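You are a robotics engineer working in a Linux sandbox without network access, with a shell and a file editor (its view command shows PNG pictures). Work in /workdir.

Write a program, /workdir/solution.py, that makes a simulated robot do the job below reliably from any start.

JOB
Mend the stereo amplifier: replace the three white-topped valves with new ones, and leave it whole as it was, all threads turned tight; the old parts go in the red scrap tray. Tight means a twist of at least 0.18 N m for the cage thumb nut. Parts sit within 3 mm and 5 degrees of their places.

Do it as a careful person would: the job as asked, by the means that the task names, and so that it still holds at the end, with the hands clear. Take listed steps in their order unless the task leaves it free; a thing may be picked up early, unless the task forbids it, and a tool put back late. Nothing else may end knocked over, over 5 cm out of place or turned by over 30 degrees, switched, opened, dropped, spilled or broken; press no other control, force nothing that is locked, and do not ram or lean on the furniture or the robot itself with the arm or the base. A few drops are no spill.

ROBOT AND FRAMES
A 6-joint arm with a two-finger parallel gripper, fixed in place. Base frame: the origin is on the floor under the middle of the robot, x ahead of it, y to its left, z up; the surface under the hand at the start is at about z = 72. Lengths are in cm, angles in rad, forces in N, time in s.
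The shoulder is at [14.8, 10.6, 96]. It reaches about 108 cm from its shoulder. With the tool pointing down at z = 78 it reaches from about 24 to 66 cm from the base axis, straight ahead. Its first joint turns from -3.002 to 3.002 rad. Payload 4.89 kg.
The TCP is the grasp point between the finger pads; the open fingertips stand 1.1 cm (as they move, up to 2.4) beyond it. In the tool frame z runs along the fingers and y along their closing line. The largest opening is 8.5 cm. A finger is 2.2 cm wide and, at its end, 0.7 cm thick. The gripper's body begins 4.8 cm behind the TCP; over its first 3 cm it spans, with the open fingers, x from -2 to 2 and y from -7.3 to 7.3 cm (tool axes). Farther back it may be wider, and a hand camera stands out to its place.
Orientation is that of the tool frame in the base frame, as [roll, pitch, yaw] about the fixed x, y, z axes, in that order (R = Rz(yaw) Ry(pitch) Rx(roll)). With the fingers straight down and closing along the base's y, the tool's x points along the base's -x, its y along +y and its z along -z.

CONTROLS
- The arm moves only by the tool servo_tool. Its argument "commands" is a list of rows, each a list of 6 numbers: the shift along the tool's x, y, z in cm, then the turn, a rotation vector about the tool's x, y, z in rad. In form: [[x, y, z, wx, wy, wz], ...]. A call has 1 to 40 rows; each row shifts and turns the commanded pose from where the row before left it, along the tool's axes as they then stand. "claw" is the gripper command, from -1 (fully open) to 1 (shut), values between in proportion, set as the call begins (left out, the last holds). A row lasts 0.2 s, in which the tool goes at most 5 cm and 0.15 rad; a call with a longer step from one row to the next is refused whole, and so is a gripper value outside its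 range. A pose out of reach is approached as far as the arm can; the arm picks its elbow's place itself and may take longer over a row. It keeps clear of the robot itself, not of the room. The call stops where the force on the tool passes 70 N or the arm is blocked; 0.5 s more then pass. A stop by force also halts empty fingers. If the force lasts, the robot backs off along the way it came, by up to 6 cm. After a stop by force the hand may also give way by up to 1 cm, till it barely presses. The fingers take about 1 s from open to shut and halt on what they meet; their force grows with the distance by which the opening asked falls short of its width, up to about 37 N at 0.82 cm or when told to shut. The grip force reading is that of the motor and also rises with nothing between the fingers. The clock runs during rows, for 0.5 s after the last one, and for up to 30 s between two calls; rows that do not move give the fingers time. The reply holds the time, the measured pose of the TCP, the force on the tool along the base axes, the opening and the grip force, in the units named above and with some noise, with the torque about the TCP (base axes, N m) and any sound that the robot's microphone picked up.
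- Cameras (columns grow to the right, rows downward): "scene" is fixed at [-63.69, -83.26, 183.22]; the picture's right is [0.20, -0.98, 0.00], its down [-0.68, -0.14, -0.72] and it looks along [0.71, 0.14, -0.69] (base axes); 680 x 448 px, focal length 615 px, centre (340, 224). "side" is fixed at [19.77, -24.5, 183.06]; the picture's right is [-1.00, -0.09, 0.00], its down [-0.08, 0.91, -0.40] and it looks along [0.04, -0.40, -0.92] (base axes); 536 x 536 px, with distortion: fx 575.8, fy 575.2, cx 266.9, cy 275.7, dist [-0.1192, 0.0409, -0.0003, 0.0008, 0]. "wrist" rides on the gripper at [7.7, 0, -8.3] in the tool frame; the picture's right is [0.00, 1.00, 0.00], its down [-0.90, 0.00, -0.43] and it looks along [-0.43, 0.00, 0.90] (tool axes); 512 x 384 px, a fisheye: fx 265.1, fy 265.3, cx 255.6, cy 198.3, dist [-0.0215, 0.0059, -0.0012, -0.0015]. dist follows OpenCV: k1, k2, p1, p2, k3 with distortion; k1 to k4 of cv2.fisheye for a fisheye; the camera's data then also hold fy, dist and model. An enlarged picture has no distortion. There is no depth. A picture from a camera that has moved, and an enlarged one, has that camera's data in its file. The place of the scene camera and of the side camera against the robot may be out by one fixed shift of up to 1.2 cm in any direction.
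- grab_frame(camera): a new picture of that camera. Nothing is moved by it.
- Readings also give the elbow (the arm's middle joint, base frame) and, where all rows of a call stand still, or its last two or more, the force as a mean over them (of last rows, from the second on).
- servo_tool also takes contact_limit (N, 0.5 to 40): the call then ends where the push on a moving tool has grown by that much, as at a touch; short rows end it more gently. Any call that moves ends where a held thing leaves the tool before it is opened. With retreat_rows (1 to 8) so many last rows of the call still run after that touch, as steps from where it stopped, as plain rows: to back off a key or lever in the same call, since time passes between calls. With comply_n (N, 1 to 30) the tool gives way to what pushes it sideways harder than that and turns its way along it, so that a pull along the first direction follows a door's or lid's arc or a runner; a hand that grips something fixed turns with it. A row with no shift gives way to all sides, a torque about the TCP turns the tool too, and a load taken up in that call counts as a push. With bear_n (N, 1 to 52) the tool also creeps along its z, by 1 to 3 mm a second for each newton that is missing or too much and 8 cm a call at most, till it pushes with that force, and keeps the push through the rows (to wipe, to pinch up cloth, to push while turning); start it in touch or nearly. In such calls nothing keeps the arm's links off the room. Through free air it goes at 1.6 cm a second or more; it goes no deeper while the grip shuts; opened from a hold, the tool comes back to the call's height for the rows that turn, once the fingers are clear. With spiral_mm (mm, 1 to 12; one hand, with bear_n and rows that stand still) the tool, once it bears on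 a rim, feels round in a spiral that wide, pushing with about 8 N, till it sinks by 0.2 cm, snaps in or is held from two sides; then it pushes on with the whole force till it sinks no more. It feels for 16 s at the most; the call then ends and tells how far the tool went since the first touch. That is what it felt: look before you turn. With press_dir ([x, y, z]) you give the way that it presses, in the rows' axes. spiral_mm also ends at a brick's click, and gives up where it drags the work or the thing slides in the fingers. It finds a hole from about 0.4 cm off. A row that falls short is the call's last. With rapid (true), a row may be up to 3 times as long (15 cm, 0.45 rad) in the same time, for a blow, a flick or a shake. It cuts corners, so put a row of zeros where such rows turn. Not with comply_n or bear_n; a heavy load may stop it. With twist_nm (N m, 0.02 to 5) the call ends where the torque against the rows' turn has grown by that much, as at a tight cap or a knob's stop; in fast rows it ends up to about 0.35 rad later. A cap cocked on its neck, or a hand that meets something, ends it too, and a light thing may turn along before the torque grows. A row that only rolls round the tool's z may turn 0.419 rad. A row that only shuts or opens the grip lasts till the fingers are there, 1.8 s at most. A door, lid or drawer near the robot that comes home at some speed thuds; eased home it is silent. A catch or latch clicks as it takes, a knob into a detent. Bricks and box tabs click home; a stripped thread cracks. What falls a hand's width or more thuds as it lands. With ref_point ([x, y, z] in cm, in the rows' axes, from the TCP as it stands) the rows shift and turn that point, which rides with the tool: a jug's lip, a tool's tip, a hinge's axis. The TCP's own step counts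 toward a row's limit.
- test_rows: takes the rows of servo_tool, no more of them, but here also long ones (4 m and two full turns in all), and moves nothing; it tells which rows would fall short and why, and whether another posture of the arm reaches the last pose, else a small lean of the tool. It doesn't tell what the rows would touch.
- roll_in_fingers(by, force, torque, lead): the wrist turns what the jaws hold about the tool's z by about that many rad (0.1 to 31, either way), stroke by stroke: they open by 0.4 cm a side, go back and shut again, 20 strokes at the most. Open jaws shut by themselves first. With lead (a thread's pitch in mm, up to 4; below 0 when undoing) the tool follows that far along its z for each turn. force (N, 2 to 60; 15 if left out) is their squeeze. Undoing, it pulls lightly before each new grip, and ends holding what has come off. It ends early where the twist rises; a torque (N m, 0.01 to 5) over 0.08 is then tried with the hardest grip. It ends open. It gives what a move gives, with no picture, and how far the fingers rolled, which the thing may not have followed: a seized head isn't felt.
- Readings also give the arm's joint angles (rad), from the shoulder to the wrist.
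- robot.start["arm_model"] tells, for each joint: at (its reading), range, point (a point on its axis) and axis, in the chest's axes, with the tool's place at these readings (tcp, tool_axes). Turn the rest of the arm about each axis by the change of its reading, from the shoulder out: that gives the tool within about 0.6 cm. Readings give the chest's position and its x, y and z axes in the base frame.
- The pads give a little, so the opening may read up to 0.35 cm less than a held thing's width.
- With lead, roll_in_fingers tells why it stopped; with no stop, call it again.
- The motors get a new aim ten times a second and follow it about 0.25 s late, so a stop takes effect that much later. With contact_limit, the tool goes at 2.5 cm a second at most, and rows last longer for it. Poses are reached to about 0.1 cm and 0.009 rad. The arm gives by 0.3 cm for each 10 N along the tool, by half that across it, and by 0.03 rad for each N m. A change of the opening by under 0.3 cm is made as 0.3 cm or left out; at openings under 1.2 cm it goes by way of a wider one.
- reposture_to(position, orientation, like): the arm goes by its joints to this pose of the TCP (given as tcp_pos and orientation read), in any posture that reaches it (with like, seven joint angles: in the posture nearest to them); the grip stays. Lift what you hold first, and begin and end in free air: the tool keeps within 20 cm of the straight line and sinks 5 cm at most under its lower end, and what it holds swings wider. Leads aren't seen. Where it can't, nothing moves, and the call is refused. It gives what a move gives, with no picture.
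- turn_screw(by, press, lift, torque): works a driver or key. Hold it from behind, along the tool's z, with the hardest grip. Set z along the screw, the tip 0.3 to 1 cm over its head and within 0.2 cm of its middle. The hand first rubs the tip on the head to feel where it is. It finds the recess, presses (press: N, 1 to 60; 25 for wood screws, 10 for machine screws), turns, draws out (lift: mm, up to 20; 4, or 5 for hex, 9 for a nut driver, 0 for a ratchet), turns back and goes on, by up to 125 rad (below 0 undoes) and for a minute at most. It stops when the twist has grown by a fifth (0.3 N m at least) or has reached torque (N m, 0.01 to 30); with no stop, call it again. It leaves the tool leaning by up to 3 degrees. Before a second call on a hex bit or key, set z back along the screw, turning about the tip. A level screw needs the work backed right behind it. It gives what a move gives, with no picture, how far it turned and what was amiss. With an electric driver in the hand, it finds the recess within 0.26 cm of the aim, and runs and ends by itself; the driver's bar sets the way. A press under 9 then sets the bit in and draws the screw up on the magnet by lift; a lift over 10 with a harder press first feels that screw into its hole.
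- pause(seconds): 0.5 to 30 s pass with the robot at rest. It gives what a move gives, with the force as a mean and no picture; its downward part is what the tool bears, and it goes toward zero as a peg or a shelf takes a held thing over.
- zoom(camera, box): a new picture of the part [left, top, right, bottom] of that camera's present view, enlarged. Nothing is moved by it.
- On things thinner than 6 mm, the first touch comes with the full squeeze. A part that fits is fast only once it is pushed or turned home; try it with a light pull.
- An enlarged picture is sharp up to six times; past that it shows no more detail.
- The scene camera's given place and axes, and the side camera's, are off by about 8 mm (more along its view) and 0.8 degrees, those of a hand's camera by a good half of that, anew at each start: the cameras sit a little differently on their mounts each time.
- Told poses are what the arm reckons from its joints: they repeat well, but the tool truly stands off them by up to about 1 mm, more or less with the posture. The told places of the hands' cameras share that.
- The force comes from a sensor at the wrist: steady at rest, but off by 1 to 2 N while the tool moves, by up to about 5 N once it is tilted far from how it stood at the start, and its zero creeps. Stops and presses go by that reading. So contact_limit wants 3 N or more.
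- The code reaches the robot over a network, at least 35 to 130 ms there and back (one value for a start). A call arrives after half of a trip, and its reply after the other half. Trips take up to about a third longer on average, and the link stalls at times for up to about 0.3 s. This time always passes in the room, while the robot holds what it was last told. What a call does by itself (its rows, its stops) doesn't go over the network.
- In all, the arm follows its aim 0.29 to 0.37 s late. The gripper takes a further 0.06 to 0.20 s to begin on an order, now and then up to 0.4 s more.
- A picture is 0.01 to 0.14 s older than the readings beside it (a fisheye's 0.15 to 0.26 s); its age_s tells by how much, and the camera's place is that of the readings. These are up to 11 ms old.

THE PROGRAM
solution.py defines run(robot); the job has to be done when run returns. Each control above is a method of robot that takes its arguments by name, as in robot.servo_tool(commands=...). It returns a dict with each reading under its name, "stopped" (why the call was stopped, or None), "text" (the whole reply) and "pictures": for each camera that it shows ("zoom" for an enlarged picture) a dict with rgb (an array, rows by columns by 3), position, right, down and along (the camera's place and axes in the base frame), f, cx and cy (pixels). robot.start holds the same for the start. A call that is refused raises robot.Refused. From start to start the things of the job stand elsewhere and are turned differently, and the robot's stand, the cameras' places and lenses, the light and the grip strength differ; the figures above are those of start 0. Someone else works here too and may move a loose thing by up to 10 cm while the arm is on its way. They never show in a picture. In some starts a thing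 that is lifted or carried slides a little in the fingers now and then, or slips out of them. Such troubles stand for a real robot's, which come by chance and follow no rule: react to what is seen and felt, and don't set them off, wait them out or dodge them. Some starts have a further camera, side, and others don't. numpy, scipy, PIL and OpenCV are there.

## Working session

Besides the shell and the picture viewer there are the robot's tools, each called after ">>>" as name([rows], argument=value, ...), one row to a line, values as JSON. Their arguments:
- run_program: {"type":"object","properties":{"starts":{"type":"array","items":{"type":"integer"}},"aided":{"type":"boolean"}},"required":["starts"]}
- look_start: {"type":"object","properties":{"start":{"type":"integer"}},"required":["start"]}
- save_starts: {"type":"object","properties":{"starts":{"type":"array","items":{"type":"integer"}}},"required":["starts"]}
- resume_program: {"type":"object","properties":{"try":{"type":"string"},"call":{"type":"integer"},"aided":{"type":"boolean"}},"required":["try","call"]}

Start 0 reads:
time: 0.0
tcp_pos: [58.46, -26.23, 109.79]
orientation: [3.14, -0.002, -3.14]
force: [0.1, -0.2, 0.0]
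torque: [0.03, 0.01, 0.0]
width: 8.5
finger_force: 0.1
joint angles: [-0.695, 0.192, 0.0, 1.473, 1.663, 1.571, -0.695]
elbow: [12.71, -4.59, 137.7]
chest position: [-0.01, -0.02, 96.0]
chest axes: [[1.0, 0.0002, 0.0], [-0.0002, 1.0, 0.0], [0.0, 0.0, 1.0]]
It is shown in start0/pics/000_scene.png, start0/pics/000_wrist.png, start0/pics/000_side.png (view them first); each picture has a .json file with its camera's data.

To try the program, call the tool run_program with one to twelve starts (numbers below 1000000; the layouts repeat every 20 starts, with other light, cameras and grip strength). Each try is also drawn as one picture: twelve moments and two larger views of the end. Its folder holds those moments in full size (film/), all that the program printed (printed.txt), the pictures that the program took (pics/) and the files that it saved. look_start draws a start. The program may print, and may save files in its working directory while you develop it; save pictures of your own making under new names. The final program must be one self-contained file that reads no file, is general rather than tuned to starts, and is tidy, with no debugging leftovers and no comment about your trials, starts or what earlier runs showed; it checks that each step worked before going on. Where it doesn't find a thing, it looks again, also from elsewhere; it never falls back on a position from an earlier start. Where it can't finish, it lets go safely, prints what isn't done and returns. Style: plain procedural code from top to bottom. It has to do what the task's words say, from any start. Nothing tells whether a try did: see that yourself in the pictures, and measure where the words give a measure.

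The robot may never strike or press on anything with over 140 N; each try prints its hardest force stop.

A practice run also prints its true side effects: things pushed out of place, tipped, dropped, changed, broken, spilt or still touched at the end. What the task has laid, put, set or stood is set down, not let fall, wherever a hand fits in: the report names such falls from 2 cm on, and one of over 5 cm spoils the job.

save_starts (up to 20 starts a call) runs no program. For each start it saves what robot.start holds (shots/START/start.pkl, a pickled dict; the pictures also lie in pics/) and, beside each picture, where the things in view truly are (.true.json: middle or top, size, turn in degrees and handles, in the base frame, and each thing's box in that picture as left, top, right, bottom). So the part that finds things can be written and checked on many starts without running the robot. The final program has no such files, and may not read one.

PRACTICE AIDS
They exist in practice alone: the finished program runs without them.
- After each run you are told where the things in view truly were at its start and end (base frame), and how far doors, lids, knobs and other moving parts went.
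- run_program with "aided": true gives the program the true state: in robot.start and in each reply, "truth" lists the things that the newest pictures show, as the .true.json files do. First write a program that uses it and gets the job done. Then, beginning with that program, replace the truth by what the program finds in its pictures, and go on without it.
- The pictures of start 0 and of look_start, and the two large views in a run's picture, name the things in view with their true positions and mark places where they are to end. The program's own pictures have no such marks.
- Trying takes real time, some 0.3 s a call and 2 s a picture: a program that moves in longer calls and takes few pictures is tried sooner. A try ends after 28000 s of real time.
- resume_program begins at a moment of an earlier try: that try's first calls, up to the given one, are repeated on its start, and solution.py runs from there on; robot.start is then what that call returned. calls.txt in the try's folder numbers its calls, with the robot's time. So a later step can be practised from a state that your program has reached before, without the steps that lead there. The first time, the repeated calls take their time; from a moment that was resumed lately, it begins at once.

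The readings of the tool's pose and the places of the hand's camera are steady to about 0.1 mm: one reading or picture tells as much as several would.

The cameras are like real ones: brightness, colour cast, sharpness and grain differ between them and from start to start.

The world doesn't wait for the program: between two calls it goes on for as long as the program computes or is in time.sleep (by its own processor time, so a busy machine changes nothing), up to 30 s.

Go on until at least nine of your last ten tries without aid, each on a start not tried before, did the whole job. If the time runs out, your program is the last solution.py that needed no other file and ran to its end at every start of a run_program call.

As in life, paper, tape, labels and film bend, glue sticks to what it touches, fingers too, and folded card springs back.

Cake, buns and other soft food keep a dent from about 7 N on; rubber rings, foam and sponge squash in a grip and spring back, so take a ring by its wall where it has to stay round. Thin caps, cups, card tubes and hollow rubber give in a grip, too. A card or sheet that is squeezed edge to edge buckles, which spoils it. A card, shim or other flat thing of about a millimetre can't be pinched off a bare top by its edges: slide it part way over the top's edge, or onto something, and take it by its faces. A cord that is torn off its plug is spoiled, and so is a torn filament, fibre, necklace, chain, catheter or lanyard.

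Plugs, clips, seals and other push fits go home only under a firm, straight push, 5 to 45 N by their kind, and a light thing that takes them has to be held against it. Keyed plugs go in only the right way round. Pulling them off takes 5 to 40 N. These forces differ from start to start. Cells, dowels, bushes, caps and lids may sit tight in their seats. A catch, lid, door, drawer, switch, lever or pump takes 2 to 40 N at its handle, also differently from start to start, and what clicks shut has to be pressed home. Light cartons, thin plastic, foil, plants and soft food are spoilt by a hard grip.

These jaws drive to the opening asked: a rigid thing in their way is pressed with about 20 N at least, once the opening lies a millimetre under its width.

```bash
cd /workdir; ls -laR . | head -50; cat start0/pics/*.json; nproc; free -g; python3 -c "import cv2, scipy, numpy; print(cv2.__version__, scipy.__version__, numpy.__version__)"; pip list 2>/dev/null
```

```text
.:
total 16
drwxr-xr-x  4 agent agent 4096 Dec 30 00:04 .
drwxr-xr-x 22 root  root  4096 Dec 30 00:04 ..
drwxr-xr-x  2 agent agent 4096 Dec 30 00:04 pics
drwxr-xr-x  3 agent agent 4096 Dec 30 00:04 start0

./pics:
total 8
drwxr-xr-x 2 agent agent 4096 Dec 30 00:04 .
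drwxr-xr-x 4 agent agent 4096 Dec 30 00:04 ..

./start0:
total 12
drwxr-xr-x 3 agent agent 4096 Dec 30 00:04 .
drwxr-xr-x 4 agent agent 4096 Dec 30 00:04 ..
drwxr-xr-x 2 agent agent 4096 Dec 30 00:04 pics

./start0/pics:
total 1316
drwxr-xr-x 2 agent agent   4096 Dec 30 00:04 .
drwxr-xr-x 3 agent agent   4096 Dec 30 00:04 ..
-rw-r--r-- 1 agent agent    195 Jan  1  1970 000_scene.json
-rw-r--r-- 1 agent agent 542188 Jan  1  1970 000_scene.png
-rw-r--r-- 1 agent agent    275 Jan  1  1970 000_side.json
-rw-r--r-- 1 agent agent 506311 Jan  1  1970 000_side.png
-rw-r--r-- 1 agent agent    272 Jan  1  1970 000_wrist.json
-rw-r--r-- 1 agent agent 271946 Jan  1  1970 000_wrist.png
{"position": [-63.69, -83.26, 183.22], "right": [0.2, -0.9798, 0.0], "down": [-0.6775, -0.1383, -0.7224], "along": [0.7079, 0.1445, -0.6914], "f": 615.4, "cx": 340.0, "cy": 224.0, "age_s": 0.044}{"position": [19.77, -24.5, 183.06], "right": [-0.996, -0.0889, 0.0], "down": [-0.0814, 0.9119, -0.4023], "along": [0.0358, -0.4007, -0.9155], "f": 575.8, "cx": 266.9, "cy": 275.7, "fy": 575.2, "dist": [-0.1192, 0.0409, -0.0003, 0.0008, 0], "model": "radial", "age_s": 0.029}{"position": [50.73, -26.25, 118.16], "right": [0.0004, 1.0, 0.0021], "down": [0.9032, -0.0013, 0.4292], "along": [0.4292, 0.0017, -0.9032], "f": 265.1, "cx": 255.6, "cy": 198.3, "fy": 265.3, "dist": [-0.0215, 0.0059, -0.0012, -0.0015], "model": "fisheye", "age_s": 0.174}2
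               total        used        free      shared  buff/cache   available
Mem:               3           0           3           0           0           3
Swap:              0           0           0
4.12.0 1.16.1 2.3.5
```

View /workdir/start0/pics/000_scene.png

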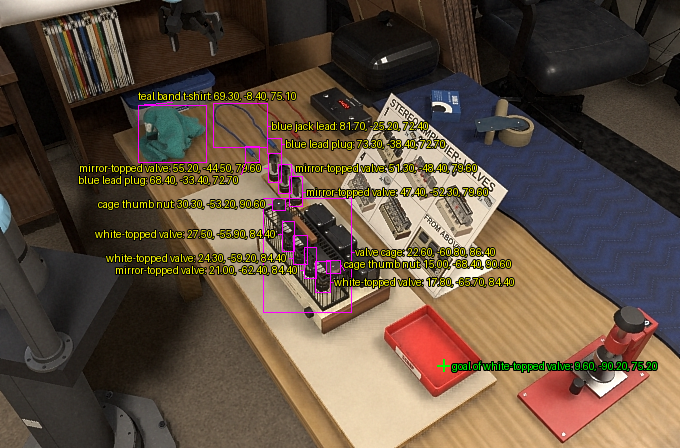

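View /workdir/start0/pics/000_wrist.png

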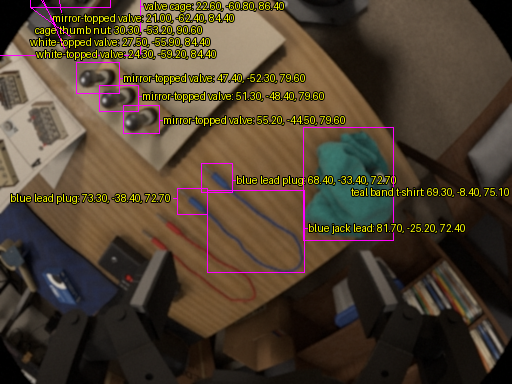

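View /workdir/start0/pics/000_side.png

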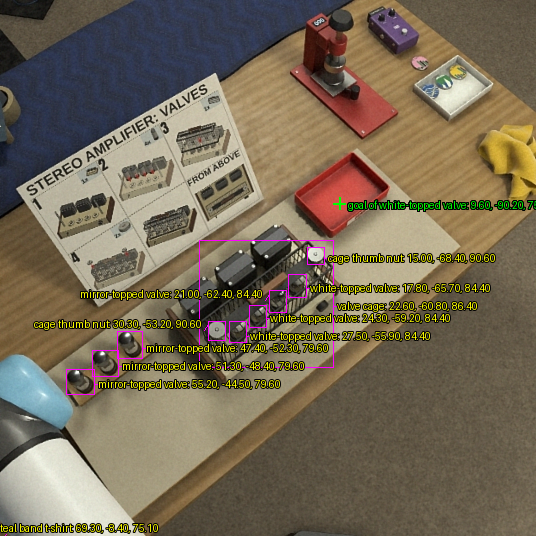

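>>> save_starts(starts=[0,1,2,3,4,5,6,7,8,9,10,11,12,13,14,15,16,17,18,19])

```text
shots/0: start.pkl, pics/000_scene.true.json, pics/000_wrist.true.json, pics/000_side.true.json
shots/1: start.pkl, pics/000_scene.true.json, pics/000_wrist.true.json, pics/000_side.true.json
shots/2: start.pkl, pics/000_scene.true.json, pics/000_wrist.true.json, pics/000_side.true.json
shots/3: start.pkl, pics/000_scene.true.json, pics/000_wrist.true.json, pics/000_side.true.json
shots/4: start.pkl, pics/000_scene.true.json, pics/000_wrist.true.json, pics/000_side.true.json
shots/5: start.pkl, pics/000_scene.true.json, pics/000_wrist.true.json, pics/000_side.true.json
shots/6: start.pkl, pics/000_scene.true.json, pics/000_wrist.true.json, pics/000_side.true.json
shots/7: start.pkl, pics/000_scene.true.json, pics/000_wrist.true.json, pics/000_side.true.json
shots/8: start.pkl, pics/000_scene.true.json, pics/000_wrist.true.json, pics/000_side.true.json
shots/9: start.pkl, pics/000_scene.true.json, pics/000_wrist.true.json, pics/000_side.true.json
shots/10: start.pkl, pics/000_scene.true.json, pics/000_wrist.true.json, pics/000_side.true.json
shots/11: start.pkl, pics/000_scene.true.json, pics/000_wrist.true.json, pics/000_side.true.json
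shots/12: start.pkl, pics/000_scene.true.json, pics/000_wrist.true.json, pics/000_side.true.json
shots/13: start.pkl, pics/000_scene.true.json, pics/000_wrist.true.json, pics/000_side.true.json
shots/14: start.pkl, pics/000_scene.true.json, pics/000_wrist.true.json, pics/000_side.true.json
shots/15: start.pkl, pics/000_scene.true.json, pics/000_wrist.true.json, pics/000_side.true.json
shots/16: start.pkl, pics/000_scene.true.json, pics/000_wrist.true.json, pics/000_side.true.json
shots/17: start.pkl, pics/000_scene.true.json, pics/000_wrist.true.json, pics/000_side.true.json
shots/18: start.pkl, pics/000_scene.true.json, pics/000_wrist.true.json, pics/000_side.true.json
shots/19: start.pkl, pics/000_scene.true.json, pics/000_wrist.true.json, pics/000_side.true.json
```

```bash
cd /workdir; ls shots/0 shots/0/pics; cat shots/0/pics/000_scene.true.json; echo; python3 -c "
import pickle
d=pickle.load(open('shots/0/start.pkl','rb'))
for k,v in d.items():
    if k=='pictures':
        for c,p in v.items(): print(c,{a:(b if a!='rgb' else b.shape) for a,b in p.items()})
    else: print(k,repr(v))
"
```

```text
shots/0:
pics
start.pkl

shots/0/pics:
000_scene.json
000_scene.png
000_scene.true.json
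000_side.json
000_side.png
000_side.true.json
000_wrist.json
000_wrist.png
000_wrist.true.json
{"time_s": 0.0, "things": [{"name": "valve cage", "centre": [22.6, -60.8, 86.4], "size": [24.4, 6.8, 12.8], "yaw": -135.0, "tilt": 0, "foot_top_z": [80.0, 92.8], "box": [263, 198, 351, 312]}, {"name": "mirror-topped valve", "centre": [55.2, -44.5, 79.6], "size": [3.1, 3.1, 8.5], "yaw": -135.0, "tilt": 0, "foot_top_z": [75.3, 83.8], "box": [268, 153, 281, 182]}, {"name": "mirror-topped valve", "centre": [51.3, -48.4, 79.6], "size": [3.1, 3.1, 8.5], "yaw": -135.0, "tilt": 0, "foot_top_z": [75.3, 83.8], "box": [278, 164, 291, 193]}, {"name": "mirror-topped valve", "centre": [21.0, -62.4, 84.4], "size": [3.1, 3.1, 8.5], "yaw": -135.0, "tilt": 0, "foot_top_z": [80.1, 88.6], "box": [304, 247, 316, 278]}, {"name": "mirror-topped valve", "centre": [47.4, -52.3, 79.6], "size": [3.1, 3.1, 8.5], "yaw": -135.0, "tilt": 0, "foot_top_z": [75.3, 83.8], "box": [289, 176, 302, 206]}, {"name": "cage thumb nut", "centre": [30.3, -53.2, 90.6], "size": [2.8, 2.8, 1.4], "yaw": -135.0, "tilt": 0, "foot_top_z": [89.9, 91.3], "box": [272, 198, 285, 210]}, {"name": "cage thumb nut", "centre": [15.0, -68.4, 90.6], "size": [2.8, 2.8, 1.4], "yaw": -135.0, "tilt": 0, "foot_top_z": [89.9, 91.3], "box": [326, 260, 340, 273]}, {"name": "white-topped valve", "centre": [27.5, -55.9, 84.4], "size": [3.1, 3.1, 8.5], "yaw": -135.0, "tilt": 0, "foot_top_z": [80.1, 88.6], "box": [282, 221, 294, 251]}, {"name": "white-topped valve", "centre": [24.3, -59.2, 84.4], "size": [3.1, 3.1, 8.5], "yaw": -135.0, "tilt": 0, "foot_top_z": [80.1, 88.6], "box": [293, 235, 307, 264]}, {"name": "white-topped valve", "centre": [17.8, -65.7, 84.4], "size": [3.1, 3.1, 8.5], "yaw": -135.0, "tilt": 0, "foot_top_z": [80.1, 88.6], "box": [315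, 261, 330, 292]}, {"name": "scrap", "top": [9.6, -90.2, 75.2], "size": [16.4, 11.4], "yaw": -135.0}, {"name": "blue lead plug", "centre": [68.4, -33.4, 72.7], "size": [1.4, 1.4, 3.4], "yaw": 137.0, "tilt": 90, "foot_top_z": [72.0, 73.4], "box": [245, 146, 259, 162]}, {"name": "teal band t-shirt", "centre": [69.3, -8.4, 75.1], "corners": [[77.2, -16.6, 72.4], [78.7, -2.5, 72.2], [60.1, -4.4, 72.7], [61.0, -14.9, 73.1]], "top_z": 82.7, "own_corners": [[64.6, -13.2, 72.2], [68.4, -8.8, 72.1], [78.6, -12.9, 72.1], [60.2, -6.9, 72.1]], "lies_open": 0.21, "neck": [77.1, -1.9, 72.2], "box": [138, 105, 206, 162]}, {"name": "blue lead plug", "centre": [73.3, -38.4, 72.7], "size": [1.4, 1.4, 3.4], "yaw": -46.0, "tilt": 90, "foot_top_z": [72.0, 73.4], "box": [267, 138, 281, 153]}, {"name": "blue jack lead", "centre": [81.7, -25.2, 72.4], "corners": [[75.2, -36.5, 72.7], [90.7, -19.7, 72.3], [87.0, -16.4, 72.3], [70.2, -31.6, 72.7]], "top_z": 72.7, "box": [213, 103, 267, 147]}]}
stopped None
text 'time: 0.0\ntcp_pos: [58.46, -26.23, 109.79]\norientation: [3.14, -0.002, -3.14]\nforce: [0.1, -0.2, 0.0]\ntorque: [0.03, 0.01, 0.0]\nwidth: 8.5\nfinger_force: 0.1\njoint angles: [-0.695, 0.192, 0.0, 1.473, 1.663, 1.571, -0.695]\nelbow: [12.71, -4.59, 137.7]\nchest position: [-0.01, -0.02, 96.0]\nchest axes: [[1.0, 0.0002, 0.0], [-0.0002, 1.0, 0.0], [0.0, 0.0, 1.0]]'
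time 0.0
tcp_pos [58.46, -26.23, 109.79]
orientation [3.14, -0.002, -3.14]
force [0.1, -0.2, 0.0]
torque [0.03, 0.01, 0.0]
width 8.5
finger_force 0.1
joint angles [-0.695, 0.192, 0.0, 1.473, 1.663, 1.571, -0.695]
elbow [12.71, -4.59, 137.7]
chest position [-0.01, -0.02, 96.0]
chest axes [[1.0, 0.0002, 0.0], [-0.0002, 1.0, 0.0], [0.0, 0.0, 1.0]]
scene {'position': array([-63.69, -83.26, 183.22]), 'right': array([ 0.2   , -0.9798,  0.    ]), 'down': array([-0.6775, -0.1383, -0.7224]), 'along': array([ 0.7079,  0.1445, -0.6914]), 'f': 615.4, 'cx': 340.0, 'cy': 224.0, 'age_s': 0.044, 'rgb': (448, 680, 3)}
wrist {'position': array([ 50.73, -26.25, 118.16]), 'right': array([4.0e-04, 1.0e+00, 2.1e-03]), 'down': array([ 0.9032, -0.0013,  0.4292]), 'along': array([ 0.4292,  0.0017, -0.9032]), 'f': 265.1, 'cx': 255.6, 'cy': 198.3, 'fy': 265.3, 'dist': array([-0.0215,  0.0059, -0.0012, -0.0015]), 'model': 'fisheye', 'age_s': 0.174, 'rgb': (384, 512, 3)}
side {'position': array([ 19.77, -24.5 , 183.06]), 'right': array([-0.996 , -0.0889,  0.    ]), 'down': array([-0.0814,  0.9119, -0.4023]), 'along': array([ 0.0358, -0.4007, -0.9155]), 'f': 575.8, 'cx': 266.9, 'cy': 275.7, 'fy': 575.2, 'dist': array([-0.1192,  0.0409, -0.0003,  0.0008,  0.    ]), 'model': 'radial', 'age_s': 0.029, 'rgb': (536, 536, 3)}
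arm_model {'at': [-0.69429, 0.19164, 0.0, 1.47323, 1.66312, 1.57097, -0.69499], 'range': [[-2.96706, 2.96706], [-1.65806, 1.95477], [0.0, 0.0], [0.03491, 2.86234], [-1.15192, 4.76475], [-2.96706, 2.96706], [-3.05433, 3.05433]], 'point': [[6.0, 0.0, 0.0], [14.83, 10.61, 0.0], [14.83, 10.61, 0.0], [12.67, -4.64, 41.72], [42.67, -29.61, 38.03], [50.79, -19.85, 38.03], [58.46, -26.24, 28.02]], 'axis': [[0.0, 0.0, 1.0], [0.6398, 0.7686, 0.0], [0.0, 0.0, 0.0], [0.6398, 0.7686, 0.0], [-0.6398, -0.7686, 0.0], [-0.7686, 0.6398, 0.0019], [-0.0015, 0.0011, -1.0]], 'slides': [False, False, False, False, False, False, False], 'tcp': [58.44, -26.22, 13.81], 'tool_axes': [[-1.0, -0.0007, 0.0015], [-0.0007, 1.0, 0.0011], [-0.0015, 0.0011, -1.0]]}
```

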